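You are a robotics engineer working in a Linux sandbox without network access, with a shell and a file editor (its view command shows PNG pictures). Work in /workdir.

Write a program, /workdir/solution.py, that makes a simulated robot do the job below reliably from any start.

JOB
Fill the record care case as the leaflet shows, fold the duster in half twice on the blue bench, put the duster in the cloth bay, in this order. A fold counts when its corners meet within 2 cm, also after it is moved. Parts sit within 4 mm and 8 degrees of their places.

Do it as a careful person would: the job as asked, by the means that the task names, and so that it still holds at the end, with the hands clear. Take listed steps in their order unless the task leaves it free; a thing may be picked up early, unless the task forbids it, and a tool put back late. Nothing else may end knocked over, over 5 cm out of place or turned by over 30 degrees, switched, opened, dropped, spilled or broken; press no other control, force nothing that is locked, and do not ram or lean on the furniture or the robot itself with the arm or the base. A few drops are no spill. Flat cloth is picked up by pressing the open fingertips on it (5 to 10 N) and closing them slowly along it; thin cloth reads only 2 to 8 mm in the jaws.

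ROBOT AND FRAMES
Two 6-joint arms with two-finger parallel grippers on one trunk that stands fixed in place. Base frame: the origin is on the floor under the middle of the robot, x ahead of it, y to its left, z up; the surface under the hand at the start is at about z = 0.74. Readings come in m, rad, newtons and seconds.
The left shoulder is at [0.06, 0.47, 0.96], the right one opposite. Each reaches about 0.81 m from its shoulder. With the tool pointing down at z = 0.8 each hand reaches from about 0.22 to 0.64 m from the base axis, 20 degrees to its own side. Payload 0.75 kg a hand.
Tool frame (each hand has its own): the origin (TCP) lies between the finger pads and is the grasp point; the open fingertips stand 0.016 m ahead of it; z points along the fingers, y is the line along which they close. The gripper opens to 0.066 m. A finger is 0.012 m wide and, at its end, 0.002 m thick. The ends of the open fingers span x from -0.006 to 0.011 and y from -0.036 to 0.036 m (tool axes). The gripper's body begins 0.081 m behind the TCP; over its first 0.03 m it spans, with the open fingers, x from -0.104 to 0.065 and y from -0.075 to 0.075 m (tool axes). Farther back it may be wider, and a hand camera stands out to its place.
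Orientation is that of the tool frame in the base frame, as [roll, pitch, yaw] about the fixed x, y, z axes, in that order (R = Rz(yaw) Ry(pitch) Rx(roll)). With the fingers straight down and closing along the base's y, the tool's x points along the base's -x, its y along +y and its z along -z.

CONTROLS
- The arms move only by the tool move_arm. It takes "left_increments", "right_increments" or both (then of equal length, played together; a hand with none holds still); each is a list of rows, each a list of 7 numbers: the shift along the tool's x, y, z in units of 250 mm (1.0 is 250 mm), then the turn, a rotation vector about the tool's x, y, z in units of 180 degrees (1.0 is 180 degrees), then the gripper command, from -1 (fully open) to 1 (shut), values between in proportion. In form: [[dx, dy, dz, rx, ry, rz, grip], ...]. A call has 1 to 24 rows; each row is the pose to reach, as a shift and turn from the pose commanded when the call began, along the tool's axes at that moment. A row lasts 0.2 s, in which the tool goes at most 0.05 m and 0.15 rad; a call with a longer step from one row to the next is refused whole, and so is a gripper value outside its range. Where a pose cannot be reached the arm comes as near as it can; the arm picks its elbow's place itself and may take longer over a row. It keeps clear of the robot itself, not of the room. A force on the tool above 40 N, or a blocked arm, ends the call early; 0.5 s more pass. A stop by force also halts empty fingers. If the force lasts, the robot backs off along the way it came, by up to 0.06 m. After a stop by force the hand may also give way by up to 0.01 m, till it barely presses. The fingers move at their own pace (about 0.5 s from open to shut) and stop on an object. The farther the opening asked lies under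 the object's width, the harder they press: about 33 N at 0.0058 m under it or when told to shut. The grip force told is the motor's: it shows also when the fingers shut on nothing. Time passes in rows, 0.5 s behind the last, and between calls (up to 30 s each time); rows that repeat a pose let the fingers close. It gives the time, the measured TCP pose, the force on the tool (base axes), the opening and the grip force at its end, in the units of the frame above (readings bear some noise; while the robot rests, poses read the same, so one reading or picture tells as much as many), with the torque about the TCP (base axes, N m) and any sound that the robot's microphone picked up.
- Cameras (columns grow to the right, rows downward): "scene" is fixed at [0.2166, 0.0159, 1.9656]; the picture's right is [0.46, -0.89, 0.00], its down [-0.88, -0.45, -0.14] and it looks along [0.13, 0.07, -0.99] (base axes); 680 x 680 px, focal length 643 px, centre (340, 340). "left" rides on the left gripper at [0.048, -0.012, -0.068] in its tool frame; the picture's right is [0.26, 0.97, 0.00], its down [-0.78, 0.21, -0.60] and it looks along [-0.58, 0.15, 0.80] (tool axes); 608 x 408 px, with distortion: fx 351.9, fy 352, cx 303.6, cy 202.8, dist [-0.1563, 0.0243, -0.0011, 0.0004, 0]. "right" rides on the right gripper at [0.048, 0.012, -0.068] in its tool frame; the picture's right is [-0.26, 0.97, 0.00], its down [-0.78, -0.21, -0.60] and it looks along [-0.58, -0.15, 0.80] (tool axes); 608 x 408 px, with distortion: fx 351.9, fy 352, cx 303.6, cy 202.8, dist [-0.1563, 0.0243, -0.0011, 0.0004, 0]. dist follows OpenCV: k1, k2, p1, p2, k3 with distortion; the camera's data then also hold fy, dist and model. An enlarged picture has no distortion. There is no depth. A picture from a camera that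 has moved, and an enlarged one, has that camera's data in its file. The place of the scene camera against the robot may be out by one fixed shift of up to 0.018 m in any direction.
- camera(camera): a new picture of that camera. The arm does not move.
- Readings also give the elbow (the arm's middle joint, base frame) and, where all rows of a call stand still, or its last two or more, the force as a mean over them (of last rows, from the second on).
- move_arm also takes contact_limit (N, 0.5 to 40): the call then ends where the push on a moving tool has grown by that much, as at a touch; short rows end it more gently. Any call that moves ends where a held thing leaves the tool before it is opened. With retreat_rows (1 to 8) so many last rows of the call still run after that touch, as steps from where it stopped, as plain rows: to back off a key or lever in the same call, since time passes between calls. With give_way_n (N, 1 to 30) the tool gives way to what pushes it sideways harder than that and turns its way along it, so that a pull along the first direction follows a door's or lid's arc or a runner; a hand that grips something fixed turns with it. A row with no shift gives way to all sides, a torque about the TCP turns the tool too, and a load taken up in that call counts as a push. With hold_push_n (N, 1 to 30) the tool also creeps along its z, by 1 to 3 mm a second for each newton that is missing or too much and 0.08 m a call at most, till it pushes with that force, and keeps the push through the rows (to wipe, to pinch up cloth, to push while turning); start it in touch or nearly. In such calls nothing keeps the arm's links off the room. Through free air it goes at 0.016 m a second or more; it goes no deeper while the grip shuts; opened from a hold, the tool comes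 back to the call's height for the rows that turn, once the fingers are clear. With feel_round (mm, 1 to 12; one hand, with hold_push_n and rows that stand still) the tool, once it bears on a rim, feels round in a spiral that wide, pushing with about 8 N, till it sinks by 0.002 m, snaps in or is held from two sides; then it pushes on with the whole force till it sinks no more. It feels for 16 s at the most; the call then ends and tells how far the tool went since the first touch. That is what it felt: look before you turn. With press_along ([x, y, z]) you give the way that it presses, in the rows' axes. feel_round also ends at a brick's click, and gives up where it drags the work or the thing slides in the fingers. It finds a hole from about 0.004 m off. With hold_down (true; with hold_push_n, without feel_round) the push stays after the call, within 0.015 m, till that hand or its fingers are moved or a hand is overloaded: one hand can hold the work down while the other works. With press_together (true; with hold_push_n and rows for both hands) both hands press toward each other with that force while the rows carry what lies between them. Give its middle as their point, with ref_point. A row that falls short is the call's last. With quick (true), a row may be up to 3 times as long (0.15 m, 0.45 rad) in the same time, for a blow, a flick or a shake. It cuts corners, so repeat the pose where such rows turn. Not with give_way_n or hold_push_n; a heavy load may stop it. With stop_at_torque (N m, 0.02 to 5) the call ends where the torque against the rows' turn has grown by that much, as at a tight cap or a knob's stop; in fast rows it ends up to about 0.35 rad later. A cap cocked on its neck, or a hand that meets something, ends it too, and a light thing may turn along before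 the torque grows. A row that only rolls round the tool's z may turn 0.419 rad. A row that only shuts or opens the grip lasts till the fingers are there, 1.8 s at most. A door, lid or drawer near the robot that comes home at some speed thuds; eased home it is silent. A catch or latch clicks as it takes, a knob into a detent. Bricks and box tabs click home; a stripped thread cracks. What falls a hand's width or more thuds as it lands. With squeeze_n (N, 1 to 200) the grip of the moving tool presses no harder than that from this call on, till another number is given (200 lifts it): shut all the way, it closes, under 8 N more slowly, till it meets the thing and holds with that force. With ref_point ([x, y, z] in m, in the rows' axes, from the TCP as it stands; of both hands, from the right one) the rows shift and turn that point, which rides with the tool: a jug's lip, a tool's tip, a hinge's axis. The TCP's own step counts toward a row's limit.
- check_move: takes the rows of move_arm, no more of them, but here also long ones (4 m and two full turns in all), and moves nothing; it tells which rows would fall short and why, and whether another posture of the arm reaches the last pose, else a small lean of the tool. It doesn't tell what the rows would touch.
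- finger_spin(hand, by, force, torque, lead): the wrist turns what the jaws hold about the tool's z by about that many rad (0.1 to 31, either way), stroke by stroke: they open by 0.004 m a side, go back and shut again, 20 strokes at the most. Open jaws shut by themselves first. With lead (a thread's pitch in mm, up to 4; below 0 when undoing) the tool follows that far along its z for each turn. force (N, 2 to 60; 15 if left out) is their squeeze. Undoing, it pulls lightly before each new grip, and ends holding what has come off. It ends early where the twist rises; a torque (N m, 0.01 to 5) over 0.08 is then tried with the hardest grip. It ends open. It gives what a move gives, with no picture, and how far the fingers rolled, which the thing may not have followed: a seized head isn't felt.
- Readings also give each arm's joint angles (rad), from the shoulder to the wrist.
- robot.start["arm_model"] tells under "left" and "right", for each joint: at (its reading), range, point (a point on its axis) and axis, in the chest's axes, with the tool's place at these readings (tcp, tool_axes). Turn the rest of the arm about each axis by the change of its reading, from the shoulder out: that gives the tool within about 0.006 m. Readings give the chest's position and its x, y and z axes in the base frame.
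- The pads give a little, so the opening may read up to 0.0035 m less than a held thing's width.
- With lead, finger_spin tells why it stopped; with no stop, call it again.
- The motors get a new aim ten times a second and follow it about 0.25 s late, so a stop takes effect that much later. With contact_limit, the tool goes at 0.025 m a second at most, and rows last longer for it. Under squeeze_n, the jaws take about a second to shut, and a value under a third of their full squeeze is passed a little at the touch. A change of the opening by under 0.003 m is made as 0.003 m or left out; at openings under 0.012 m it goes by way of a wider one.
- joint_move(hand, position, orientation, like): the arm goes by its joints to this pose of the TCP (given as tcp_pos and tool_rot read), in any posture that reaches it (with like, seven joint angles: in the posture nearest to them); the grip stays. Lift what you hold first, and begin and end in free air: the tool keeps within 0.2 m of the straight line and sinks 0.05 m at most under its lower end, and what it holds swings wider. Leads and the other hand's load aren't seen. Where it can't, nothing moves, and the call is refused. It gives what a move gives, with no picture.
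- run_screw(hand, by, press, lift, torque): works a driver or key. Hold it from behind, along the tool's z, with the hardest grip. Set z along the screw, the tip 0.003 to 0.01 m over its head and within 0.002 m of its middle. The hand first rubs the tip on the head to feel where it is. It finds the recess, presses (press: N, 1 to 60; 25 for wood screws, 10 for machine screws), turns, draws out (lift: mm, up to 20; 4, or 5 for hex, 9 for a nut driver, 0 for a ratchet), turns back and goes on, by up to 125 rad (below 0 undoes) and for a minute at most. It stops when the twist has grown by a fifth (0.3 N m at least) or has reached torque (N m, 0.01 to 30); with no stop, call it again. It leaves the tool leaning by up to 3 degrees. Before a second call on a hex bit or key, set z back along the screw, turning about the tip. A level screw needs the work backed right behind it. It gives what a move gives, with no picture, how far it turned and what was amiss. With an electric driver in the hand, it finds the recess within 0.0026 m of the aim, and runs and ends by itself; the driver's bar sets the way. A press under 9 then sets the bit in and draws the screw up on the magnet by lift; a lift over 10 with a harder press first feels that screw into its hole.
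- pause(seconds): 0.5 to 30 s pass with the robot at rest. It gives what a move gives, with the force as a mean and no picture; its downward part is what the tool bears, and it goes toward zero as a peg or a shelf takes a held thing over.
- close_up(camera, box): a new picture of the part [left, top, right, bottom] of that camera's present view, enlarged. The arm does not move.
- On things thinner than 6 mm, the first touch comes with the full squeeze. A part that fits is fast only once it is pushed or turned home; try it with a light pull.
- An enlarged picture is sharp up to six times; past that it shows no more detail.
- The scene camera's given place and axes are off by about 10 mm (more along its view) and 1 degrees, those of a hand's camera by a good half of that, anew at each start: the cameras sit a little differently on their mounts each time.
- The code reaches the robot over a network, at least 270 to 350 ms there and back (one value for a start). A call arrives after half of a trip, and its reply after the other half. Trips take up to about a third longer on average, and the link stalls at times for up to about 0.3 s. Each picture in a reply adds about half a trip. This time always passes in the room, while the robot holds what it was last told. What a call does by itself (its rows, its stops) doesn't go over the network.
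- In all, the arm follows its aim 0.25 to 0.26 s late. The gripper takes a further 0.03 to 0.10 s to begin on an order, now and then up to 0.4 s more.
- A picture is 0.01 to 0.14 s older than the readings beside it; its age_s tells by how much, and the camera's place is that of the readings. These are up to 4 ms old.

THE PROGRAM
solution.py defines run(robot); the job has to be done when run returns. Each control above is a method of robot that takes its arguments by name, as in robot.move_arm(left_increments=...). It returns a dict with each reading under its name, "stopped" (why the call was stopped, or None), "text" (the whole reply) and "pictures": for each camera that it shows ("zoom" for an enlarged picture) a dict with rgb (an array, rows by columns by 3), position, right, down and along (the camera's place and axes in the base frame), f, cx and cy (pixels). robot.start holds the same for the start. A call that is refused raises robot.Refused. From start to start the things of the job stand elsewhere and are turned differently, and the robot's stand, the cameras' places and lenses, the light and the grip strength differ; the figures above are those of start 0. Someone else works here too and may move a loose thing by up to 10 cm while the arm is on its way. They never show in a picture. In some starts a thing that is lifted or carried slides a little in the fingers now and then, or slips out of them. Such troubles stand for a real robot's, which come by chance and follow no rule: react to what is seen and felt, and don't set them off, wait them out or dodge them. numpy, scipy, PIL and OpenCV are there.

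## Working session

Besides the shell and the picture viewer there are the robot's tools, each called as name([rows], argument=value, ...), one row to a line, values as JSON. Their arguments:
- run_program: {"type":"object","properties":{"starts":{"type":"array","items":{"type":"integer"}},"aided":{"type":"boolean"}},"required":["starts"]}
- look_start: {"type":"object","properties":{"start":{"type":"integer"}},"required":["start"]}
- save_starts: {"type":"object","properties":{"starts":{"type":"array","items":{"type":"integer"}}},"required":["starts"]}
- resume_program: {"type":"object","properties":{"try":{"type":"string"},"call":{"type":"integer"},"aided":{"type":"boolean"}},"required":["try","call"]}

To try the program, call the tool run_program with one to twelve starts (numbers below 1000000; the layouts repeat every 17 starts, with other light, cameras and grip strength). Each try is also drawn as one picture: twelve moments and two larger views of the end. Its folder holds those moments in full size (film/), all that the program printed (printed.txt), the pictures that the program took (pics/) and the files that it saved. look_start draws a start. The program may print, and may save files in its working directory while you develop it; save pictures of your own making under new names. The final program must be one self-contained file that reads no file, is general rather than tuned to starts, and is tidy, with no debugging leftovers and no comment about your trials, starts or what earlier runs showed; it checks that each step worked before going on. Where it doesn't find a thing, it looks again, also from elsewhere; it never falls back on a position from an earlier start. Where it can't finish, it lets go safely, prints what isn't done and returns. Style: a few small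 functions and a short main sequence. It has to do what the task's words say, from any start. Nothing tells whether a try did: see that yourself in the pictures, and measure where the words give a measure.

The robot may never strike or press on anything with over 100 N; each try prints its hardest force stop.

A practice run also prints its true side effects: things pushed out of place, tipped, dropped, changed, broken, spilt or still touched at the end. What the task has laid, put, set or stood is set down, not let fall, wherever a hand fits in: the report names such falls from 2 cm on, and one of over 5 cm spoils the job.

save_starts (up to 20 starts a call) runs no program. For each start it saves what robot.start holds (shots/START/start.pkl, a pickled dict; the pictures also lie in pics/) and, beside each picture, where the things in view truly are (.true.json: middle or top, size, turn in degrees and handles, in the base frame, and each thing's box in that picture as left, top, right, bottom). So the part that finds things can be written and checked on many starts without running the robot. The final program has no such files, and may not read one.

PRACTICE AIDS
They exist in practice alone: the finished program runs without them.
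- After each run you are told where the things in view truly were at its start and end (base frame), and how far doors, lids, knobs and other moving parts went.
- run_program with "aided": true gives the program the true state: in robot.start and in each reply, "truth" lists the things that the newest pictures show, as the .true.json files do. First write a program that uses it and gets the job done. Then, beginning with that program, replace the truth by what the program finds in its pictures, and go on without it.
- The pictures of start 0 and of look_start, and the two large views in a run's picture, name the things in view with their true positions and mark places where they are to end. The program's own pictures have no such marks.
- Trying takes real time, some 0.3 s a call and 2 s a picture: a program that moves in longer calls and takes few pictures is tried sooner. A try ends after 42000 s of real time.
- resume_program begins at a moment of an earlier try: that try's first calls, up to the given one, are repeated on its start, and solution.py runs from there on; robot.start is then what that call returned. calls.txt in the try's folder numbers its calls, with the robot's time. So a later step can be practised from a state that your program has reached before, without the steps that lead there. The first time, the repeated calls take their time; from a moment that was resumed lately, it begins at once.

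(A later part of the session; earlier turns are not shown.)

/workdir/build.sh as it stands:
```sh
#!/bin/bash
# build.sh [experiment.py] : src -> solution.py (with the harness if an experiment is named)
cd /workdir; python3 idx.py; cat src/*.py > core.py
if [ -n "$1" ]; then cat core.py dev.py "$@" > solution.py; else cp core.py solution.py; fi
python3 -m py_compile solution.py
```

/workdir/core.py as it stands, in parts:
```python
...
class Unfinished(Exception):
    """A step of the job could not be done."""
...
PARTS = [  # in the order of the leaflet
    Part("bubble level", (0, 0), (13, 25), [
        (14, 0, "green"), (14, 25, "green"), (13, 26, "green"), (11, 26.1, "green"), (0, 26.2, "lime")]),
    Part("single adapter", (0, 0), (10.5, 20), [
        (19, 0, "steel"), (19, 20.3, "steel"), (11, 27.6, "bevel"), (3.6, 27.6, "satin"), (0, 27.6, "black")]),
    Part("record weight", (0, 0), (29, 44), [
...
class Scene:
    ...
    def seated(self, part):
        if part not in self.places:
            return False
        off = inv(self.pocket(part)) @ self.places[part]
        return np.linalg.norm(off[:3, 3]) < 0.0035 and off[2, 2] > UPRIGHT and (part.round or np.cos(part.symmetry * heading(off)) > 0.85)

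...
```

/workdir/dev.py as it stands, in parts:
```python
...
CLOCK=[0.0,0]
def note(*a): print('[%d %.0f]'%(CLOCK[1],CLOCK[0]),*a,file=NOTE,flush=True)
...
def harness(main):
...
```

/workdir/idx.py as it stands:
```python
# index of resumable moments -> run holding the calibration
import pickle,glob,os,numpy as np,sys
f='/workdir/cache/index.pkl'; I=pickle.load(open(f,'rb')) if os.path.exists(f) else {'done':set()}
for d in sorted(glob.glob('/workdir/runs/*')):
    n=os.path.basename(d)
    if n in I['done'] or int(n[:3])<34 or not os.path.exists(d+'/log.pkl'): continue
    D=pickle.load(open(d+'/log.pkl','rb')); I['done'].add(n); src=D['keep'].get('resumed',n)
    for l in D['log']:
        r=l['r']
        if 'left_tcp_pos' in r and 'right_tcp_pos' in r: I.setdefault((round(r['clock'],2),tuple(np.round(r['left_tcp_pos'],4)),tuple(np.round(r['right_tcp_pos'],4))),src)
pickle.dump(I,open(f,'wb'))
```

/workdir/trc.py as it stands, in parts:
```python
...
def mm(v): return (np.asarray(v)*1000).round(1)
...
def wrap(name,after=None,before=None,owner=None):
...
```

```bash
cd /workdir; cat src/40_plan.py src/50_pack.py
```

```text
# ---------------------------------------------------------------- planning a move

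EASE = 0.003  # how far each finger opens to let go
PAD = np.array([0.0025, 0, 0.016])  # between the fingertips
BODY = np.vstack([  # the undersides of the rail, the motor and the camera, in the tool frame
    grid(np.linspace(-0.03, 0.034, 7), np.linspace(-0.075, 0.075, 15), [-0.065]),
    grid(np.linspace(-0.105, -0.04, 7), np.linspace(-0.075, 0.075, 15), [-0.081]),
    grid([-0.105, 0.065], np.linspace(-0.075, 0.075, 15), [-0.081, -0.11]),
    grid([0.045, 0.056, 0.067], np.linspace(-0.025, 0.025, 5), [-0.066])])


@cache
def hand_points(opening):
    """Points all over the gripper, in the tool frame."""
    points = [BODY]
    for share in np.linspace(0, 1, 11) ** 1.3:
        half = np.array([0.0085 + 0.0215 * share, 0.0015 + 0.0125 * share])
        ring = np.vstack([outline(half, 0, 0.007)[0], grid((-1, 1), (-1, 1)) * half]) + (PAD[0], opening / 2 + half[1])
        points += [lift(ring * (1, side), PAD[2] - 0.061 * share) for side in (-1, 1)]
    return np.vstack(points)


def hand_room(scene, T, opening, part):
    """How far the gripper at T stays from everything but this part."""
    points = apply(T, hand_points(round(opening, 3)))
    return min(scene.clearance(points, [part]), points[:len(BODY), 2].min() - BENCH - FLOOR)


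def crowding(room):
    return np.inf if room < 0.0015 else 60 * max(0.009 - room, 0) + 2 * max(0.03 - room, 0)


def strain(arm, T):
    """How awkward it is for the arm to work at T and above it."""
    if not (arm.reaches(T) and arm.reaches(raised(T, 0.05))):
        return np.inf
    q = arm.joints(T)
    return 0.1 * q[3] ** 2 + 0.02 * q[5] ** 2 + max(0.95 - q[2], 0) + max(0.7 - q[2], 0) + max(0.6 - q[4], 0)


def effort(arm, T, part):
    """How hard it is for the shoulder to lift the part at T."""
    torque = moments(arm.joints(T) + arm.errors[:6], part.load)[1]
    return np.inf if torque > 11.2 else max(torque - 10.2, 0)


Grasp = namedtuple("Grasp", "cost arm T opening held")  # held: the part in the tool frame once the jaws are shut
Move = namedtuple("Move", "cost part grasp goal put")  # put: the step that takes it to its goal


def lying(place):
    return place[2, 2] < 0.7


def grasp_pose(part, place, yaw, tilt, along, low):
    """Tool pose with the fingertips no nearer than low to the part's foot, and clear of what it lies on."""
    touch = part.width / 2 - 0.007 if lying(place) else min(0.008, (part.band[1] - low) / 2)
    height = low + touch * np.cos(tilt) + 0.0085 * abs(np.sin(tilt))
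    return place @ tool((along, 0, height), yaw, tilt) @ pose((0, 0, touch) - PAD)


def grasps(scene, arms, part, direct, lifting=True):
    """The ways to take a part where it is, the best first. As they shut, the jaws turn it by the skew.

    The tilt counts from the part's own axis, so that one which lies is taken from its top end if that can be done.
    """
    place, found = scene.places[part], []
    alongs = (0, -0.014, 0.014, -0.027, 0.027) if part.long else (0,)
    skews = (0,) if part.round else (0, -0.15, 0.15) if direct else (0, -0.15, 0.15, -0.3, 0.3, -0.45, 0.45)
    gaps = (0.009, 0.0055, EASE) if scene.astray(part) else (0.009, 0.0055)
    tilts = np.arange(0, 0.5 if direct else 2.4 if lying(place) else 0.92, 0.06)
    low = part.band[0] if direct or part.band[0] > 0.015 or scene.astray(part) else part.band[0] - 0.005
    for arm, turn, along, skew, sign in product(arms, range(part.symmetry), alongs, skews, (1, -1)[:1 + lying(place)]):
        yaw, known = 2 * np.pi * turn / part.symmetry, len(found)
        for tilt in sign * tilts:
            T = grasp_pose(part, place, yaw + skew, tilt, along, low)
            if T[2, 2] > -0.55 or abs(T[2, 1]) > 0.25 or len(found) >= known + 6:
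                continue
            cost = strain(arm, T) + abs(tilt) + 1.2 * abs(skew) + 10 * abs(along) + (effort(arm, T, part) if lifting else 0)
            cost += 0.3 * sum(np.linalg.norm(twist(inv(T) @ other) / np.repeat([0.015, 0.4], 3)) < 1 for other in scene.failed)
            for gap in gaps if cost < np.inf else ():
                opening = min(part.width / np.cos(skew) + 0.035 * abs(np.tan(skew)) + 2 * gap, OPEN)
                room = hand_room(scene, T, opening, part)
                if room > min(gap / 2, 0.003):
                    held = inv(grasp_pose(part, place, yaw, tilt, along, low)) @ place
                    found.append(Grasp(cost + crowding(room) + 40 * (0.009 - gap) + 2 * abs(T[2, 1]), arm, T, opening, held))
    return sorted(found, key=lambda grasp: grasp.cost)


def best_move(scene, part, options, goals, limit, put):
    """The best grasp and pose to set the part down at, below a limit of cost; goals are pairs of cost and pose."""
    best = Move(limit, part, None, None, put)
    for grasp, (cost, goal) in product(options[:40], goals):
        cost += grasp.cost
        if cost < best.cost and np.linalg.norm(goal[:2, 3] - grasp.arm.foot[:2, 3]) < 0.76:
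            T = goal @ inv(grasp.held)
            cost += strain(grasp.arm, T) + effort(grasp.arm, T, part)
            cost += crowding(hand_room(scene, T, part.width + 2 * EASE, part)) if cost < best.cost else 0
            best = Move(cost, part, grasp, goal, put) if cost < best.cost else best
    return best


def best_drag(scene, arms, part):
    """The best way to slide a part that is too heavy to lift where it stands toward the arm."""
    place, best = scene.places[part], Move(-0.008, part, None, None, drag)
    body = apply(place, part.mesh[:, ::3].reshape(-1, 3))
    for grasp, angle in product(grasps(scene, arms, part, False, False)[:24], np.arange(-1.2, 1.21, 0.15)):
        inward = np.r_[grasp.arm.foot[:2, 3] - place[:2, 3], 0]
        awkward = 0.005 * grasp.cost + 0.02 * max(1 - grasp.arm.joints(grasp.T)[2], 0)
        for length in np.arange(0.01, 0.2, 0.01):
            shift = pose(apply(flat(0, 0, 0, angle), length * unit(inward)))
            room = min(hand_room(scene, shift @ grasp.T, part.width + 2 * EASE, part), scene.clearance(apply(shift, body), [part]) - 0.004)
            if room < 0.006 or not grasp.arm.reaches(shift @ grasp.T):
                break
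            awkward = max(awkward, 0.012 - room)
            cost = awkward + 0.05 * length + max(np.linalg.norm(inward - shift[:3, 3]), 0.56) - np.linalg.norm(inward)
            best = Move(cost, part, grasp, shift @ place, drag) if cost < best.cost else best
    return best


def turned(place, count):
    return [place @ flat(0, 0, 0, 2 * np.pi * k / count) for k in range(count)]


def resting_places(scene, arms, part):
    """Free places in the bay and on the bench, cheapest where the arm next to the pockets can take the part well.

    One that lies can also be laid down again, with its top toward that arm.
    """
    shoulder = min((arm.foot[:3, 3] for arm in arms), key=lambda s: np.linalg.norm(s - scene.pocket(part)[:3, 3]))
    bay = apply(scene.case, lift(grid(*[np.linspace(-0.054, 0.054, 5)] * 2) + BAY[0], FLOOR))
    place, goals = scene.places[part], []
    in_bay = within(BAY, apply(inv(scene.case), place[:3, 3])) > 0 and not scene.astray(part)
    for spot in scene.bare if in_bay else np.vstack([bay, scene.bare]):
        room = scene.clearance(spot[None] + (0, 0, 0.005), [part]) - part.size
        far, way = (np.linalg.norm((spot - point)[:2]) for point in (shoulder, place[:3, 3]))
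        if room > 0.012 and way > 0.04 and 0.33 < far < 0.65:
            cost = 8 * max(0.05 - room, 0) + 6 * max(far - 0.54, 0) + way + 0.3 * (spot[2] > BENCH)
            goals += [(cost, T) for T in turned(pose(spot), 18)]
            if lying(place) and room > 0.09:
                stance = pose(spot, (0, 0, bearing(spot - shoulder) - np.pi / 2))
                goals += [(cost + 3 + abs(yaw), stance @ flat(0, 0, 0, yaw) @ next(part.stances(False))) for yaw in (0, -0.5, 0.5)]
    return sorted(goals, key=lambda goal: goal[0])


def in_the_way(scene, arms, part):
    """The loose part that stands most in the way: of the best grasp on this one, or else in the bay."""
    alone = copy(scene)
    alone.places = {other: T for other, T in scene.places.items() if other is part or scene.seated(other)}
    options, others = grasps(alone, arms, part, False, False), set(scene.places) - set(alone.places)
    if not (options and others):
        raise Unfinished("the %s is out of reach" % part.name)
    needed = apply(scene.case, [(*BAY[0], RIM)]) if grasps(scene, arms, part, False) else apply(options[0].T, hand_points(OPEN))
    return min(others, key=lambda other: other.distance(apply(inv(scene.places[other]), needed)).min())


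def plan_move(scene, arms, part):
    """The next move: the part to its pocket, else to a better place, else one that is in its way to another place."""
    pockets = [(0, T) for T in turned(scene.pocket(part), part.symmetry)]
    direct = best_move(scene, part, grasps(scene, arms, part, True), pockets, np.inf, insert)
    for _ in range(3):
        if direct.cost < 1.0:
            return direct
        moves = [best_drag(scene, arms, part)] if part.load > 2 and support(scene.case, scene.places[part][:3, 3]) == BENCH else []
        moves += [best_move(scene, part, grasps(scene, arms, part, False), resting_places(scene, arms, part), direct.cost - 0.5, set_down), direct]
        for move in moves:
            if move.grasp:
                return move
        part = in_the_way(scene, arms, part)
    raise Unfinished("there is no room for the hand at the %s" % part.name)


# ---------------------------------------------------------------- packing the case

SLIDE = 0.02  # room under a carried part, as it may slide down in the fingers
TURNS = (0, 0.4, -0.4, 0.8, -0.8, 1.3)  # of the hand, to look from other sides


def travel(scene, arm, goal, part=None, held=None):
    """Go to a pose, up, across and down, no higher than it takes to pass over everything."""
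    points = hand_points(round(arm.grip if part is None else part.width, 3))
    if part is not None:
        points = np.vstack([points, apply(held, part.mesh[::2, ::3]).reshape(-1, 3)])
    start, pace, arm.trim = arm.T, 1 / (1 + 0.5 * arm.load), np.zeros(6)
    room = 0.012 if part is None else SLIDE
    for level in BENCH + np.arange(0.015, 0.25, 0.012):
        ends = [raised(T, max(level - apply(T, points)[:, 2].min(), 0)) for T in (start, goal)]
        path = sweep(*map(arm.joints, ends), pace)
        between = [arm.place(q) for q in np.linspace(arm.joints(ends[0]), path[-1], int(3 * len(path) * pace) + 2)]
        if all(scene.clearance(cloud, [part]) > room and cloud[:, 2].min() > BENCH + room for cloud in (apply(T, points) for T in between)):
            break
    arm.follow(arm.line(start, ends[0], 0.015 * pace) + path + arm.line(ends[1], goal, 0.015 * pace))


def persist(step, *arguments):
    """Do a step that can be taken up again from wherever an arm was stopped."""
    for _ in range(3):
        with suppress(Retry):
            return step(*arguments)
    raise Unfinished("an arm is held up")


def park(scene, arm):
    persist(travel, scene, arm, arm.parking)
    persist(arm.jump, arm.parking)


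def look_at(scene, arm, point, distance, turn):
    """A view of a point between the open fingertips, from as nearly above as the hand gets; None if it cannot."""
    mount, arm.grip = MOUNTS[arm.side][:3, 3], OPEN
    for tilt in np.arange(-0.25, 0.9, 0.05):
        turned = tool((0, 0, 0), bearing(point - arm.foot[:3, 3]) + turn, tilt)
        T = pose(point - apply(turned, mount + distance * unit(PAD - mount))) @ turned
        if arm.reaches(T) and arm.joints(T)[2] > 0.7:
            persist(travel, scene, arm, T)
            return arm.look()
    return None


def inspect(scene, arms, part, wide):
    """Look from close by how a part has come to rest, as the wide view alone cannot tell its height nor always its side."""
    guess = scene.places[part]
    middle = apply(guess, part.middle)
    arm, ray = min(arms, key=lambda arm: np.linalg.norm(arm.foot[:3, 3] - middle)), wide.T[:3, 3] - middle
    if view := look_at(scene, arm, middle, 0.2, 0):
        rolls = QUARTER_TURN * np.array([(0, 0, 0), (1, 0, 0), (2, 0, 0), (3, 0, 0), (0, 1, 0), (0, 3, 0)])
        guesses = [pose(z * ray / ray[2]) @ about(middle, (0, 0, yaw)) @ guess @ about(part.middle, roll)
                   for z, yaw, roll in product(np.arange(-0.016, 0.035, 0.008), (0, -0.3, 0.3), rolls)]
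        T, match = max((fit_part(view, part, T, 0.006, 0.2, 0.005, [wide]) for T in guesses), key=lambda fit: fit[1])
        T = fit_part(view, part, T, 0.003, 0.1, 0.003, [wide])[0]
        lowest = min(apply(T, part.mesh).reshape(-1, 3), key=lambda point: point[2])
        gap = lowest[2] - support(scene.case, lowest)
        if match > LIKELY:
            scene.places[part] = raised(T, -gap) if abs(gap) < 0.004 else T
        park(scene, arm)


def survey(scene, arms, lost=None):
    """Look where everything stands; what the fixed camera does not show is looked for with the hands' cameras."""
    middle = apply(scene.case, (0.15, 0, 0))
    wide = scene.zoom(middle, 0.38)
    scene.find_case(wide)
    scene.find_leaflet(wide)
    scene.find_bare(wide)
    missing = scene.find_parts(wide, PARTS)
    for turn, arm in product(TURNS, arms):
        if missing and (view := look_at(scene, arm, middle, 0.42, turn)):
            missing = scene.find_parts(view, missing)
            park(scene, arm)
    if missing:
        raise Unfinished("the %s was not found" % missing[0].name)
    for part in PARTS:
        if scene.astray(part) or part is lost:
            inspect(scene, arms, part, wide)


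def see_part(scene, arm, part, guess):
    """The part on its surface as the hand camera sees it now."""
    T, match = fit_part(scene.unblocked(arm.look(), part, guess), part, guess, 0.004, rise=0.001)
    if match < LIKELY or np.linalg.norm(T[:3, 3] - guess[:3, 3]) > 0.008:
        raise Retry("the %s is not where it was" % part.name)
    return T


def see_held(view, arm, part, held):
    """The part in the tool frame, also where it has clearly slid or pivoted in the fingers."""
    view, points = without(view, {}), apply(held, part.mesh).reshape(-1, 3)
    hide(view, apply(arm.T, points[np.abs(points[:, 1]) < part.width / 2 + 0.002]), 0)
    tilt = 0.06 if part.long else 0.015
    fits = [(0, *fit_part(view, part, arm.T @ held, 0.002, tilt, rise=0.001))]
    fits += [(0.15, *fit_part(view, part, raised(arm.T @ held, z), 0.0015, tilt, rise=0.003)) for z in np.arange(-0.02, 0.018, 0.004)]
    fits += [(0.3, *fit_part(view, part, arm.T @ about(PAD, (0, turn, 0)) @ held, 0.002, 0.06, rise=0.002)) for turn in (-0.4, -0.2, 0.2, 0.4)]
    _, T, match = max(fits, key=lambda fit: fit[2] - fit[0])
    if match < 0.5 or abs(arm.opening - part.width) > 0.005:
        raise Retry("the %s has slipped in the fingers" % part.name)
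    return inv(arm.T) @ T


def see_case(scene, view, guess, places):
    """The case as the hand camera sees it now, if enough of it shows beside these parts."""
    view = without(view, places)
    if len(edge_pixels(view, case_edges, guess)[0]) < 60:
        return guess
    case, share, _ = fit_case(view, guess, (0.003, 0.003, 0.002, 0.006, 0.006, 0.01), (12, 8, 5, 3, 2, 2))
    if share < 0.5:
        raise Retry("the case is not where it was")
    return case


def see_seated(view, part, home):
    """A part that was let go in its pocket: there, unless it clearly stands higher or askew."""
    settled = fit_part(view, part.sunk(), home, 0.002, 0.02, rise=0.0005)
    perches = [fit_part(view, part.sunk(), raised(home, z), 0.002, 0.1, rise=0.002) for z in (0.004, 0.008, DEPTH)]
    T, match = max(perches, key=lambda fit: fit[1])
    return T if match > settled[1] + 0.15 and (T[2, 3] > home[2, 3] + 0.0035 or T[2, 2] < UPRIGHT) else home


def take(scene, part, grasp):
    """Shut the jaws on a part, looking at it again on the way."""
    arm, place = grasp.arm, scene.places[part]
    relative, arm.grip = inv(place) @ grasp.T, grasp.opening
    rise = apply(place, part.mesh)[..., 2].max() + 0.012 - apply(grasp.T, hand_points(OPEN))[:, 2].min()
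    backs = [pose(rise * (np.array([0, 0, 1]) - share * np.r_[grasp.T[:2, 2], 0])) for share in (1, 0.5, 0)]
    back = max(backs, key=lambda back: min(hand_room(scene, blend(np.eye(4), back, k) @ grasp.T, grasp.opening, part) for k in (0.3, 0.6, 1)).clip(max=0.007))
    travel(scene, arm, back @ grasp.T)
    seen = see_part(scene, arm, part, place)
    T = raised(seen, place[2, 3] - seen[2, 3]) @ relative
    arm.settle(back @ T, blend(np.eye(4), back, 0.7) @ T, 0.002)
    arm.settle(blend(np.eye(4), back, 0.7) @ T, T, 0.0018)
    arm.stay([part.width + 0.004, 0, 0, 0])
    if abs(arm.opening - part.width) > 0.005:
        raise Retry("the jaws missed the %s" % part.name)
    arm.load = part.load
    return inv(arm.T) @ T @ grasp.held


def let_go(scene, arm, part):
    arm.load = 0.0
    arm.follow([arm.q])
    arm.stay([part.width + 2 * EASE] * 3)
    arm.move(raised(arm.T, 0.035), step=0.008)


def set_down(scene, arm, part, held, goal):
    """Stand the held part on the bench or in the bay."""
    travel(scene, arm, raised(goal, SLIDE) @ inv(held), part, held)
    T = goal @ inv(see_held(arm.look(), arm, part, held))
    arm.lower(raised(T, 0.012), raised(T, -0.001))
    scene.places[part] = goal
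    let_go(scene, arm, part)


def drag(scene, arm, part, held, goal):
    """Slide the held part over the bench."""
    arm.load = part.load / 2
    try:
        arm.move(pose(np.r_[(goal - arm.T @ held)[:2, 3], 0]) @ arm.T, step=0.004)
    finally:
        scene.places[part] = arm.T @ held
    let_go(scene, arm, part)


def nearest_turn(part, goal, T):
    """The goal, turned about its axis as much like T as the part's shape allows."""
    turn, step = heading(inv(goal) @ T), 2 * np.pi / part.symmetry
    return goal @ flat(0, 0, 0, turn if part.round else step * np.round(turn / step))


def shifted(T, ahead, aside, up):
    """The tool pose T shifted on the level, across and along its closing line, and up."""
    left = unit(T[:3, 1] * (1, 1, 0))
    return pose(ahead * np.cross(left, (0, 0, 1)) + aside * left + (0, 0, up)) @ T


def sink(arm, T, bottom):
    """Lower a part into its pocket, from where T has it on the floor; tells whether it went in.

    One that catches with its edge tips in; it is then pushed on toward its lower end.
    """
    if arm.lower(raised(T, DEPTH + 0.01), raised(T, DEPTH - 0.0055))[2] > 0.003:
        return False
    return any(arm.lower(shifted(T, ahead, 0, DEPTH - 0.0055 + abs(ahead)), shifted(T, ahead / 2, 0, bottom))[2] < 0.0035
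               for ahead in (0, 0.0025, -0.0025))


def insert(scene, arm, part, held, goal):
    """Bring the held part over its pocket by what the hand camera sees, and feel round till it goes in."""
    case, local = scene.case, inv(scene.case) @ goal
    others = {other: inv(case) @ T for other, T in scene.places.items() if other is not part}
    travel(scene, arm, raised(goal, DEPTH + SLIDE) @ inv(held), part, held)
    for ahead, aside in np.array([(3, 0), (11, 0), (-6, 0), (3, 9), (3, -9), (3, 0), (19, 0), (-14, 0)]) / 10000:
        view = arm.look()
        held = see_held(view, arm, part, held)
        case = see_case(scene, view, case, {**{other: case @ T for other, T in others.items()}, part: arm.T @ held})
        T = shifted(nearest_turn(part, case @ local, arm.T @ held) @ inv(held), ahead, aside, 0)
        bottom = max(FOAM + 0.0005 - apply(inv(case) @ T, hand_points(round(part.width, 3)))[:, 2].min(), -0.001)
        if bottom > DEPTH / 2 or hand_room(scene, T, part.width, part) < -0.002:
            raise Retry("the %s cannot go in as it is held" % part.name)
        arm.settle(raised(T, DEPTH + 0.015), raised(T, DEPTH + 0.004), 0.0006)
        if sink(arm, T, bottom):
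            scene.places[part] = goal
            let_go(scene, arm, part)
            view = arm.look()
            case = see_case(scene, view, case, {other: case @ T for other, T in {**others, part: local}.items()})
            scene.places[part] = scene.case @ inv(case) @ see_seated(view, part, case @ local)
            return
        arm.move(raised(T, DEPTH + 0.012), step=0.004)
    raise Retry("the %s does not go in" % part.name)


def withdraw(scene, arms, move, held):
    """After a step has failed: set down a part that is still held, by feel as it may have slid, and let go."""
    arm, part = move.grasp.arm, move.part
    if held is not None and arm.grip == 0 and arm.opening > 0.005:
        T = scene.places[part] @ inv(held)
        if np.linalg.norm((arm.T - T)[:2, 3]) > 0.008:
            goal = best_move(scene, part, [move.grasp], resting_places(scene, arms, part), np.inf, set_down).goal
            T = T if goal is None else goal @ inv(held)
            travel(scene, arm, raised(T, 2 * SLIDE), part, inv(T) @ raised(T @ held, -SLIDE))
        for height in np.arange(0, arm.T[2, 3] - T[2, 3], 0.008)[::-1]:
            if arm.lower(arm.T, raised(T, height))[2] > 0.005:
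                break
        scene.places[part] = T @ held
    let_go(scene, arm, part)


def pack(scene, arms):
    """Put the parts in their pockets, in the order of the leaflet."""
    lost = None
    for _ in range(40):
        survey(scene, arms, lost)
        waiting = [part for part in PARTS if not scene.seated(part)]
        if not waiting:
            return
        move, held, lost = plan_move(scene, arms, waiting[0]), None, None
        try:
            held = take(scene, move.part, move.grasp)
            move.put(scene, move.grasp.arm, move.part, held, move.goal)
        except Retry:
            scene.failed.append(move.grasp.T)
            persist(withdraw, scene, arms, move, held)
            lost = None if held is None else move.part
        park(scene, move.grasp.arm)
    raise Unfinished("the %s is not in its pocket" % waiting[0].name)
```

View /workdir/runs/155_start204/film.png

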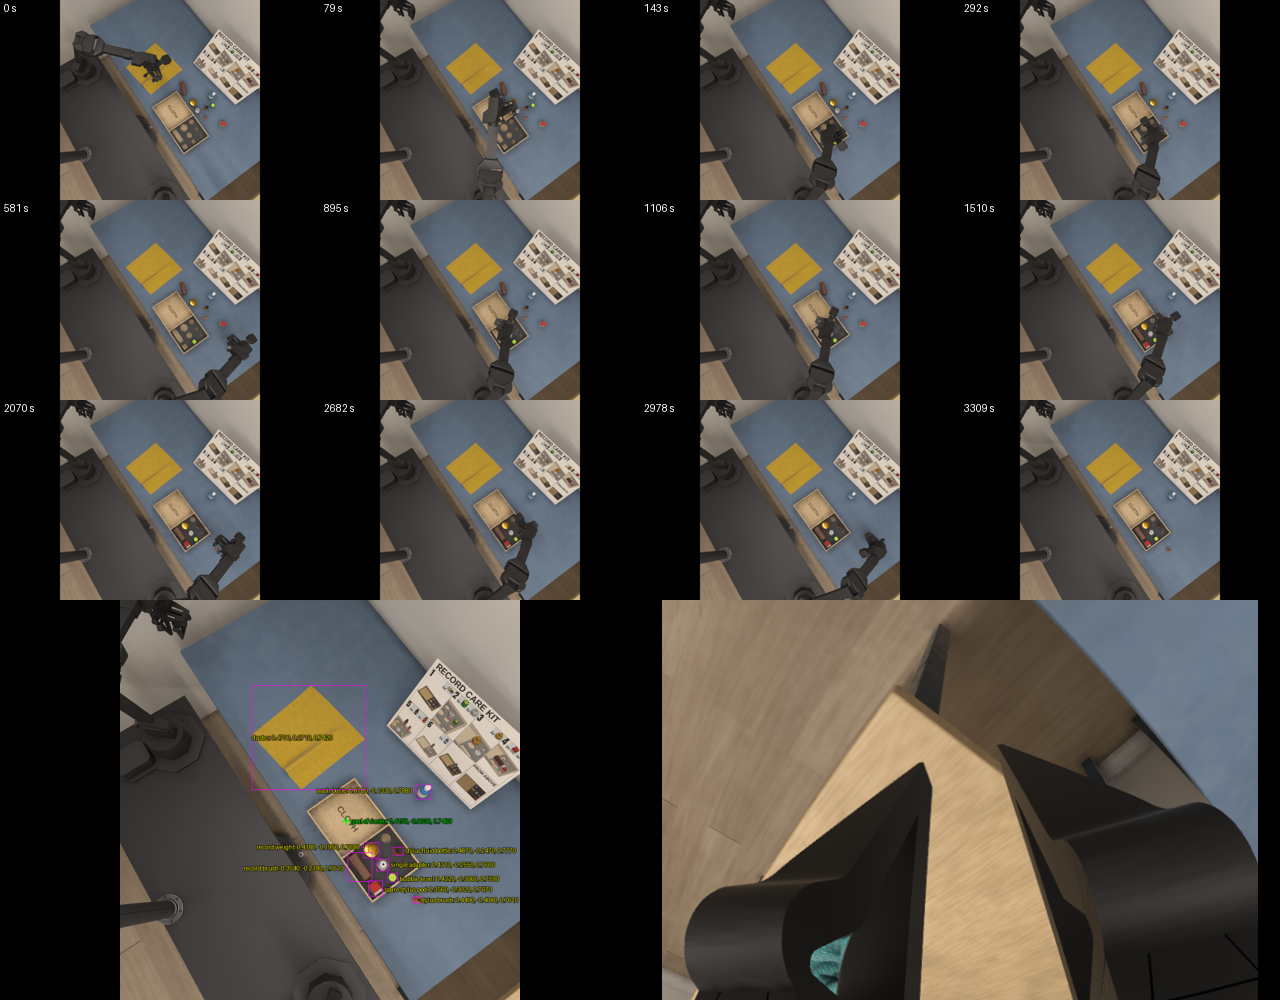

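```bash
cd /workdir; cat > e70.py <<'E'

def _stop(S,arms,p):
    if CLOCK[1]>330 and CLOCK[0]>800 and not all(S.seated(q) for q in PARTS[:5]): raise Unfinished('enough')
wrap('plan_move',before=_stop)
def _cal(r,a,c): note('CAL',a.side,np.degrees(a.errors[:6]).round(1),mm(a.errors[6:9]),np.degrees(a.errors[9:12]).round(1),mm(a.errors[12:15]),np.degrees(a.errors[15:]).round(1))
wrap('calibrate',_cal)
wrap('sight_case',lambda r,v,g: note('sight',v.n,r is not None))
wrap('stow',lambda r,S,arms: note('DONE'))
run=harness(run)
E
./build.sh tr.py trc.py e70.py
```

```text
(no output)
```

run_program(starts=[204,156,208], aided=true)

```text
start 204: the program ran to its end; ended at 876 s after 338 calls; force stops 0; side effects: none; picture: runs/156_start204/film.png
truly, at the start (base frame, m): wash bottle middle [0.678, -0.133, 0.788], turned -106.0 degrees; stylus fluid bottle middle [0.601, -0.178, 0.771], turned -86.0 degrees; stylus brush middle [0.559, -0.227, 0.761], turned -109.0 degrees; record weight middle [0.553, -0.098, 0.762], turned -86.0 degrees; single adapter middle [0.544, -0.159, 0.754], turned -90.0 degrees; bubble level middle [0.65, -0.189, 0.753], turned -57.0 degrees; record brush middle [0.554, 0.023, 0.755], turned -112.0 degrees; spare stylus pod middle [0.63, -0.328, 0.756], turned -48.0 degrees; duster middle [0.47, 0.271, 0.742], its own corners [[0.301, 0.39, 0.741], [0.341, 0.115, 0.741], [0.637, 0.146, 0.741], [0.594, 0.438, 0.741]], 98% lying open; blue bench top [0.625, 0.1, 0.74], turned -90.0 degrees; cloth bay top [0.4, -0.071, 0.746], turned -90.0 degrees; record care case middle [0.4, -0.155, 0.755], turned -90.0 degrees
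truly, at the end (base frame, m): wash bottle middle [0.678, -0.133, 0.788], turned -106.0 degrees; stylus fluid bottle middle [0.601, -0.178, 0.771], turned -86.0 degrees; stylus brush middle [0.559, -0.227, 0.761], turned -109.0 degrees; record weight middle [0.553, -0.098, 0.762], turned -86.0 degrees; single adapter middle [0.544, -0.159, 0.754], turned -90.0 degrees; bubble level middle [0.543, -0.445, 0.753], turned 15.0 degrees; record brush middle [0.554, 0.023, 0.755], turned -112.0 degrees; spare stylus pod middle [0.63, -0.328, 0.756], turned -48.0 degrees; duster middle [0.47, 0.271, 0.742], its own corners [[0.301, 0.39, 0.741], [0.341, 0.115, 0.741], [0.637, 0.146, 0.741], [0.594, 0.438, 0.741]], 98% lying open; blue bench top [0.625, 0.1, 0.74], turned -90.0 degrees; cloth bay top [0.4, -0.074, 0.746], turned -90.0 degrees
solution.py:1882: RuntimeWarning: invalid value encountered in arccos
  def axis(T): return (np.degrees(np.arccos(T[2,2])).round().item(),np.degrees(bearing(T[:3,2])).round().item())
Stopped: enough. Not done: fill the case; fold the duster twice; put the duster in its bay.

start 156: the program ran to its end; ended at 1052 s after 427 calls; force stops 0; side effects: none; picture: runs/156_start156/film.png
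truly, at the start (base frame, m): wash bottle middle [0.613, -0.144, 0.788], turned -91.0 degrees; stylus fluid bottle middle [0.612, -0.245, 0.771], turned -79.0 degrees; stylus brush middle [0.549, -0.333, 0.761], turned -105.0 degrees; record weight middle [0.571, -0.071, 0.762], turned -89.0 degrees; single adapter middle [0.557, -0.194, 0.754], turned -79.0 degrees; bubble level middle [0.56, -0.271, 0.753], turned -114.0 degrees; record brush middle [0.599, 0.037, 0.755], turned -92.0 degrees; spare stylus pod middle [0.618, -0.326, 0.756], turned -89.0 degrees; duster middle [0.47, 0.271, 0.742], its own corners [[0.301, 0.39, 0.741], [0.341, 0.115, 0.741], [0.637, 0.146, 0.741], [0.594, 0.438, 0.741]], 98% lying open; blue bench top [0.625, 0.1, 0.74], turned -90.0 degrees; cloth bay top [0.4, -0.071, 0.746], turned -90.0 degrees; record care case middle [0.4, -0.155, 0.755], turned -90.0 degrees
truly, at the end (base frame, m): wash bottle middle [0.465, -0.202, 0.794], turned -46.0 degrees; stylus fluid bottle middle [0.465, -0.256, 0.777], turned -79.0 degrees; stylus brush middle [0.466, -0.309, 0.767], turned -14.0 degrees; record weight middle [0.401, -0.204, 0.768], turned -43.0 degrees; single adapter middle [0.4, -0.264, 0.76], turned 11.0 degrees; bubble level middle [0.401, -0.313, 0.759], turned -24.0 degrees; record brush middle [0.334, -0.225, 0.761], turned 90.0 degrees; spare stylus pod middle [0.333, -0.31, 0.762], turned 179.0 degrees; duster middle [0.401, -0.071, 0.748], its own corners [[0.478, -0.006, 0.747], [0.475, -0.005, 0.75], [0.476, -0.004, 0.748], [0.476, -0.004, 0.747]], 26% lying open; blue bench top [0.625, 0.1, 0.74], turned -90.0 degrees; cloth bay top [0.4, -0.071, 0.746], turned -90.0 degrees

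start 208: the program ran to its end; ended at 1169 s after 469 calls; force stops 0; side effects: none; picture: runs/156_start208/film.png
truly, at the start (base frame, m): wash bottle middle [0.652, -0.155, 0.788], turned -71.0 degrees; stylus fluid bottle middle [0.707, -0.162, 0.771], turned -68.0 degrees; stylus brush middle [0.587, -0.321, 0.761], turned -76.0 degrees; record weight middle [0.635, -0.061, 0.762], turned -55.0 degrees; single adapter middle [0.554, -0.172, 0.754], turned -95.0 degrees; bubble level middle [0.549, -0.273, 0.753], turned -105.0 degrees; record brush middle [0.542, -0.004, 0.755], turned -98.0 degrees; spare stylus pod middle [0.631, -0.255, 0.756], turned -56.0 degrees; duster middle [0.47, 0.271, 0.742], its own corners [[0.301, 0.39, 0.741], [0.341, 0.115, 0.741], [0.637, 0.146, 0.741], [0.594, 0.439, 0.741]], 98% lying open; blue bench top [0.625, 0.1, 0.74], turned -90.0 degrees; cloth bay top [0.4, -0.071, 0.746], turned -90.0 degrees; record care case middle [0.4, -0.155, 0.755], turned -90.0 degrees
truly, at the end (base frame, m): wash bottle middle [0.466, -0.201, 0.794], turned 5.0 degrees; stylus fluid bottle middle [0.467, -0.257, 0.777], turned -8.0 degrees; stylus brush middle [0.467, -0.308, 0.767], turned 44.0 degrees; record weight middle [0.4, -0.204, 0.768], turned -9.0 degrees; single adapter middle [0.401, -0.263, 0.76], turned -24.0 degrees; bubble level middle [0.401, -0.314, 0.759], turned -45.0 degrees; record brush middle [0.335, -0.224, 0.761], turned -90.0 degrees; spare stylus pod middle [0.335, -0.309, 0.762], turned -179.0 degrees; duster middle [0.386, -0.061, 0.75], its own corners [[0.448, 0.013, 0.747], [0.448, 0.009, 0.75], [0.448, 0.016, 0.749], [0.453, 0.015, 0.747]], 26% lying open; blue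 bench top [0.625, 0.1, 0.74], turned -90.0 degrees; cloth bay top [0.4, -0.071, 0.746], turned -90.0 degrees
```

```bash
cd /workdir; head -75 runs/156_start204/notes.txt | grep -v "sight" | cut -c1-190; grep CAL runs/156_start*/notes.txt | cut -c1-200; grep -c "sight.*True" runs/156_start*/notes.txt
```

```text
[24 49] CAL left [ 0.4 -0.5 -0.7 -0.2  3.8  3.2] [7.3 4.4 0.9] [0.6 0.7 0.8] [  3.8  -0.  -10.6] [-0.2  0.4  0.1]
[44 102] CAL right [ 0.8 -0.6 -0.6 -3.6 -1.1  5.6] [8.7 8.3 0.5] [-0.2  0.8  1.5] [ 15.6   2.1 -15.6] [0.1 0.6 0.1]
[47 112] case [ 0.4097 -0.1429  0.74  ] 0.017863631151430123
[48 112] SURVEY [] case [ 409.7 -143. ] 1.0
[48 112] PLAN bl insert right cost 1.03 tilt 27.5 at [ 660.6 -172.5] to [ 412.5 -300.9  746. ] q [ 35.  35. 102. -22.  64. 136.]
[51 122]  see_part [ 0.5 -0.3 -0.1] m 1.13 TRUE-ERR [0.8, -0.4, 0.0]
[52 126]   lower [-0.7  1.1  0.7] z 50.6 F [ 7.1  4.5 -2.5]
[53 128]   lower [-0.8 -1.7 -0.8] z 31.4 F [-3. -1. -1.]
[54 132]   lower [0.2 0.2 1.2] z 33.5 F [ 1.   0.1 -0.7]
[55 134]   jaws 0 26.4
[58 142]  held [1.3 5.9 4.1] tilt 0.2 m 0.93 open 0.0264 TRUE-ERR [2.2, 0.2, 0.1] prior [8.1, -1.2, -4.1]
[58 142]  case [ 0.2 -0.2  0.2] tilt 0.1 share 0.88
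[59 145]   lower [-0.3 -0.5 -0.2] z 51.4 F [-4.4 -3.2 -1.7]
[60 148]   lower [ 2.  -0.2  8.8] z 50.9 F [ 3.7  2.8 13.1]
[60 148] SINK False
[61 150]   move [1.2 1.1 2.4] z 61.9 F [ 4.4  2.2 -1.3]
[62 150]  held [0.1 0.3 0.3] tilt 0.3 m 0.97 open 0.0264 TRUE-ERR [1.1, 0.4, -0.3] prior [1.4, 0.3, -0.6]
[62 150]  case [0.  0.2 0.1] tilt 0.2 share 0.86
[63 154]   lower [0.9 3.4 0.4] z 51.6 F [ 3.7  3.4 -1.3]
[64 156]   lower [-0.3 -0.3 -0. ] z 51.2 F [-0.6 -0.6 -2.9]
[65 160]   lower [ 0.2 -0.3  9.3] z 51.0 F [-5.6 -1.  12.7]
[65 160] SINK False
[66 162]   move [ 0.3 -0.1  2.8] z 62.0 F [2.9 2.1 0.2]
[67 162]  held [ 0.  -0.   0.1] tilt 0.2 m 0.96 open 0.0264 TRUE-ERR [1.4, -0.1, -0.2] prior [1.4, -0.1, -0.3]
[67 162]  case [ 0.2 -0.6 -0. ] tilt 0.2 share 0.87
[68 165]   lower [0.3 0.  0. ] z 51.2 F [ 6.1  5.  -0.6]
[69 168]   lower [ 1.6 -0.9  9. ] z 50.6 F [-5.2 -1.8 14.4]
[69 168] SINK False
[70 170]   move [1.1 0.1 2.4] z 61.6 F [ 3.   1.1 -0.1]
[71 170]  held [-0.  -0.1 -0. ] tilt 0.3 m 0.98 open 0.0264 TRUE-ERR [1.3, 0.6, -0.1] prior [1.3, 0.6, -0.1]
[71 170]  case [-0.2 -0.2  0.3] tilt 0.2 share 0.86
[72 174]   lower [0.6 0.8 0. ] z 51.4 F [ 6.6  4.2 -1.6]
[73 176]   lower [-0.2 -1.  -0.5] z 50.9 F [-1.3  0.3 -2.6]
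[74 179]   lower [ 0.4 -0.5  1.5] z 52.9 F [ 2.3  0.7 -0.8]
[75 182]   lower [ 0.8 -0.   8.7] z 50.6 F [-4.6 -2.  13.4]
[75 182] SINK False
[76 184]   move [-0.3 -0.4  0.4] z 59.8 F [0.6 1.  0.1]
[77 184]  held [-0.  -0.   0.1] tilt 0.3 m 1.07 open 0.0264 TRUE-ERR [1.5, -0.4, 0.0] prior [1.5, -0.4, -0.1]
[77 184]  case [-0.  -0.1 -0.2] tilt 0.2 share 0.85
[78 187]   lower [ 1.3  1.6 -0.2] z 50.9 F [ 5.6  4.5 -1.6]
[79 190]   lower [-0.9 -1.3 -0.1] z 51.0 F [-2.1 -0.5 -3.6]
[80 193]   lower [-0.2  0.  -0. ] z 51.0 F [-2.6 -2.2 -1.5]
[81 196]   lower [2.1 0.7 9.2] z 50.8 F [ 2.8  4.2 14.9]
runs/156_start156/notes.txt:[24 49] CAL left [-0.3  0.1  0.1  2.7  0.7  2.3] [ 13.1 -11.8   1.4] [ 0.4 -0.2 -0.6] [ 0.1  2.8 -0.1] [-0.1 -0.3  0. ]
runs/156_start156/notes.txt:[44 104] CAL right [-0.2 -0.4 -0.2  2.   0.5  1.1] [ 12.3 -11.    1. ] [ 0.   0.5 -0.3] [-0.5  0.9 -1. ] [-0.2 -0.4  0. ]
runs/156_start204/notes.txt:[24 49] CAL left [ 0.4 -0.5 -0.7 -0.2  3.8  3.2] [7.3 4.4 0.9] [0.6 0.7 0.8] [  3.8  -0.  -10.6] [-0.2  0.4  0.1]
runs/156_start204/notes.txt:[44 102] CAL right [ 0.8 -0.6 -0.6 -3.6 -1.1  5.6] [8.7 8.3 0.5] [-0.2  0.8  1.5] [ 15.6   2.1 -15.6] [0.1 0.6 0.1]
runs/156_start208/notes.txt:[25 53] CAL left [ 0.3  0.1 -0.  -2.   2.4  0.9] [2.9 6.4 1. ] [-0.1 -0.   0.6] [  9.3   2.4 -10. ] [ 0.5 -0.6  0. ]
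runs/156_start208/notes.txt:[45 108] CAL right [-0.4  0.5  0.3  4.7  1.  -1. ] [5.2 1.3 1.7] [ 0.2 -0.8 -0.7] [-4.   1.2  1.2] [ 0.   0.5 -0. ]
runs/156_start156/notes.txt:32
runs/156_start204/notes.txt:32
runs/156_start208/notes.txt:31
```

```bash
cd /workdir; cat ov.py | head -40; python3 ov.py 156_start204:51,58,62,67 2>&1 | tail -3; grep -E "held|SINK|PLAN|RETRY" runs/156_start204/notes.txt | sed -n 12,60p | cut -c1-130
```

```text
# ov.py RUN n,n,n [cols] : views with the fits made in them
from tools import *
import sys
P={p.name:p for p in PARTS}; ims=[]; lab=[]
for arg in sys.argv[1:]:
    pat,ns=arg.split(':'); d=rd(pat)[0]; D=load(d)
    for n in eval(ns+','):
        n=min(v['n'] for v in D['views'] if v['n']>=n); V=view(d,n); im=overlay(V,lambda e:(np.zeros((1,3)),np.ones((1,3))),np.eye(4))
        for m,name,T in D['keep'].get('fits',[]):
            if m==n: im=overlay(V,case_edges if name=='case' else P[name].edges,T,im,(0,255,0) if name!='case' else (255,0,255),r=14)
        ims.append(im[::-1,::-1] if im.shape[0]==408 else cv2.resize(im,(408,408),interpolation=cv2.INTER_AREA)); lab.append(n)
mont(ims,3 if len(ims)>4 else 2,'v/a.png',labels=lab,scale=0.8 if len(ims)>4 else 1)
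[83 198]  held [-0.  -0.1  0.1] tilt 0.3 m 1.02 open 0.0264 TRUE-ERR [1.5, 0.4, -0.4] prior [1.4, 0.4, -0.5]
[87 210] SINK False
[89 212]  held [-0.  -0.1  0.1] tilt 0.2 m 1.01 open 0.0264 TRUE-ERR [0.9, 0.2, 0.2] prior [0.9, 0.2, 0.2]
[93 224] SINK False
[95 226]  held [-0.  -0.1  0.1] tilt 0.2 m 0.95 open 0.0264 TRUE-ERR [1.6, 0.3, -0.1] prior [1.6, 0.3, -0.2]
[99 238] SINK False
[100 240] RETRY bl Retry('the bubble level does not go in') open 0.0267 ['insert']
[116 285] PLAN bl insert right cost 0.18 tilt 0.8 at [ 583.9 -378.3] to [ 412.3 -304.4  746. ] q [ 23.  26. 114.   3.  41. -72.]
[125 308]  held [-1.  -4.8  6.3] tilt 0.4 m 1.47 open 0.0264 TRUE-ERR [1.3, -0.4, 0.1] prior [6.1, -1.5, -6.3]
[125 308] RETRY bl Retry('the bubble level cannot go in as it is held') open 0.0264 ['insert']
[142 355] PLAN bl insert right cost 0.17 tilt 0.6 at [ 580.8 -454.1] to [ 412.2 -304.4  746. ] q [ 23.  26. 114.   3.  41. -71.]
[153 383]  held [-1.2 -4.6  6.2] tilt 0.1 m 1.52 open 0.0264 TRUE-ERR [1.3, 0.5, -0.4] prior [5.9, -0.8, -6.7]
[153 383] RETRY bl Retry('the bubble level cannot go in as it is held') open 0.0264 ['insert']
[170 429] PLAN bl insert right cost 0.17 tilt 0.7 at [ 512.6 -454. ] to [ 412.2 -304.4  746. ] q [ 23.  26. 114.   3.  41. -72.]
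[172 435] RETRY bl Retry('the bubble level is not where it was') open 0.0461 ['take', 'g', 'see_part']
[178 447] PLAN bl insert right cost 0.16 tilt 0.0 at [ 418.2 -430.7] to [ 412.2 -304.4  746. ] q [ 23.  26. 114.   3.  41. -72.]
[185 466]  held [-0.7 -4.3  6.1] tilt 0.5 m 1.44 open 0.0264 TRUE-ERR [0.9, 0.0, -0.4] prior [5.3, -0.7, -6.5]
[185 466] RETRY bl Retry('the bubble level cannot go in as it is held') open 0.0264 ['insert']
[201 511] PLAN bl insert right cost 0.17 tilt 0.7 at [ 488.4 -430.5] to [ 412.2 -304.4  746. ] q [ 23.  26. 114.   3.  41. -72.]
[211 536]  held [ 0.5 -4.4  6.3] tilt 0.4 m 1.42 open 0.0264 TRUE-ERR [1.1, -0.3, -0.9] prior [5.4, 0.1, -7.1]
[215 548] SINK False
[217 550]  held [-0.1  0.   0.2] tilt 0.6 m 1.37 open 0.0264 TRUE-ERR [0.6, 0.1, -0.0] prior [0.7, 0.1, -0.2]
[217 550] RETRY bl Retry('the bubble level cannot go in as it is held') open 0.0264 ['insert']
[234 595] PLAN bl insert right cost 0.17 tilt 0.6 at [ 560.  -432.4] to [ 412.2 -304.2  746. ] q [ 23.  26. 114.   3.  41. -71.]
[243 619]  held [-0.1 -4.5  6.4] tilt 0.3 m 1.49 open 0.0264 TRUE-ERR [1.5, 0.4, -0.3] prior [6.0, 0.2, -6.7]
[243 619] RETRY bl Retry('the bubble level cannot go in as it is held') open 0.0264 ['insert']
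[259 663] PLAN bl insert right cost 0.17 tilt 0.7 at [ 487.6 -431.1] to [ 412.2 -304.2  746. ] q [ 23.  26. 114.   3.  41. -71.]
[266 682]  held [-0.8 -4.6  6.2] tilt 0.2 m 1.51 open 0.0264 TRUE-ERR [0.9, -0.1, -0.2] prior [5.5, -1.0, -6.4]
[266 682] RETRY bl Retry('the bubble level cannot go in as it is held') open 0.0264 ['insert']
[282 726] PLAN bl insert right cost 0.18 tilt 0.8 at [ 560.1 -430.9] to [ 412.2 -304.2  746. ] q [ 23.  26. 114.   3.  41. -71.]
[291 749]  held [-0.4 -4.3  6.2] tilt 0.3 m 1.41 open 0.0264 TRUE-ERR [1.3, -0.1, -0.2] prior [5.5, -0.6, -6.4]
[291 749] RETRY bl Retry('the bubble level cannot go in as it is held') open 0.0264 ['insert']
[307 795] PLAN bl insert right cost 0.19 tilt 0.7 at [ 490.1 -430.5] to [ 412.2 -304.2  746. ] q [ 23.  26. 114.   3.  41. -71.]
[315 815]  held [-0.4 -4.8  6.1] tilt 0.3 m 1.53 open 0.0264 TRUE-ERR [1.6, -0.4, -0.2] prior [6.4, -1.1, -6.3]
[319 827] SINK False
[321 829]  held [-0.1  0.1  0.2] tilt 0.6 m 1.33 open 0.0264 TRUE-ERR [0.7, 0.0, -0.2] prior [0.8, 0.0, -0.4]
[321 829] RETRY bl Retry('the bubble level cannot go in as it is held') open 0.0264 ['insert']
    move, held, lost = plan_move(scene, arms, waiting[0]), None, None
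```

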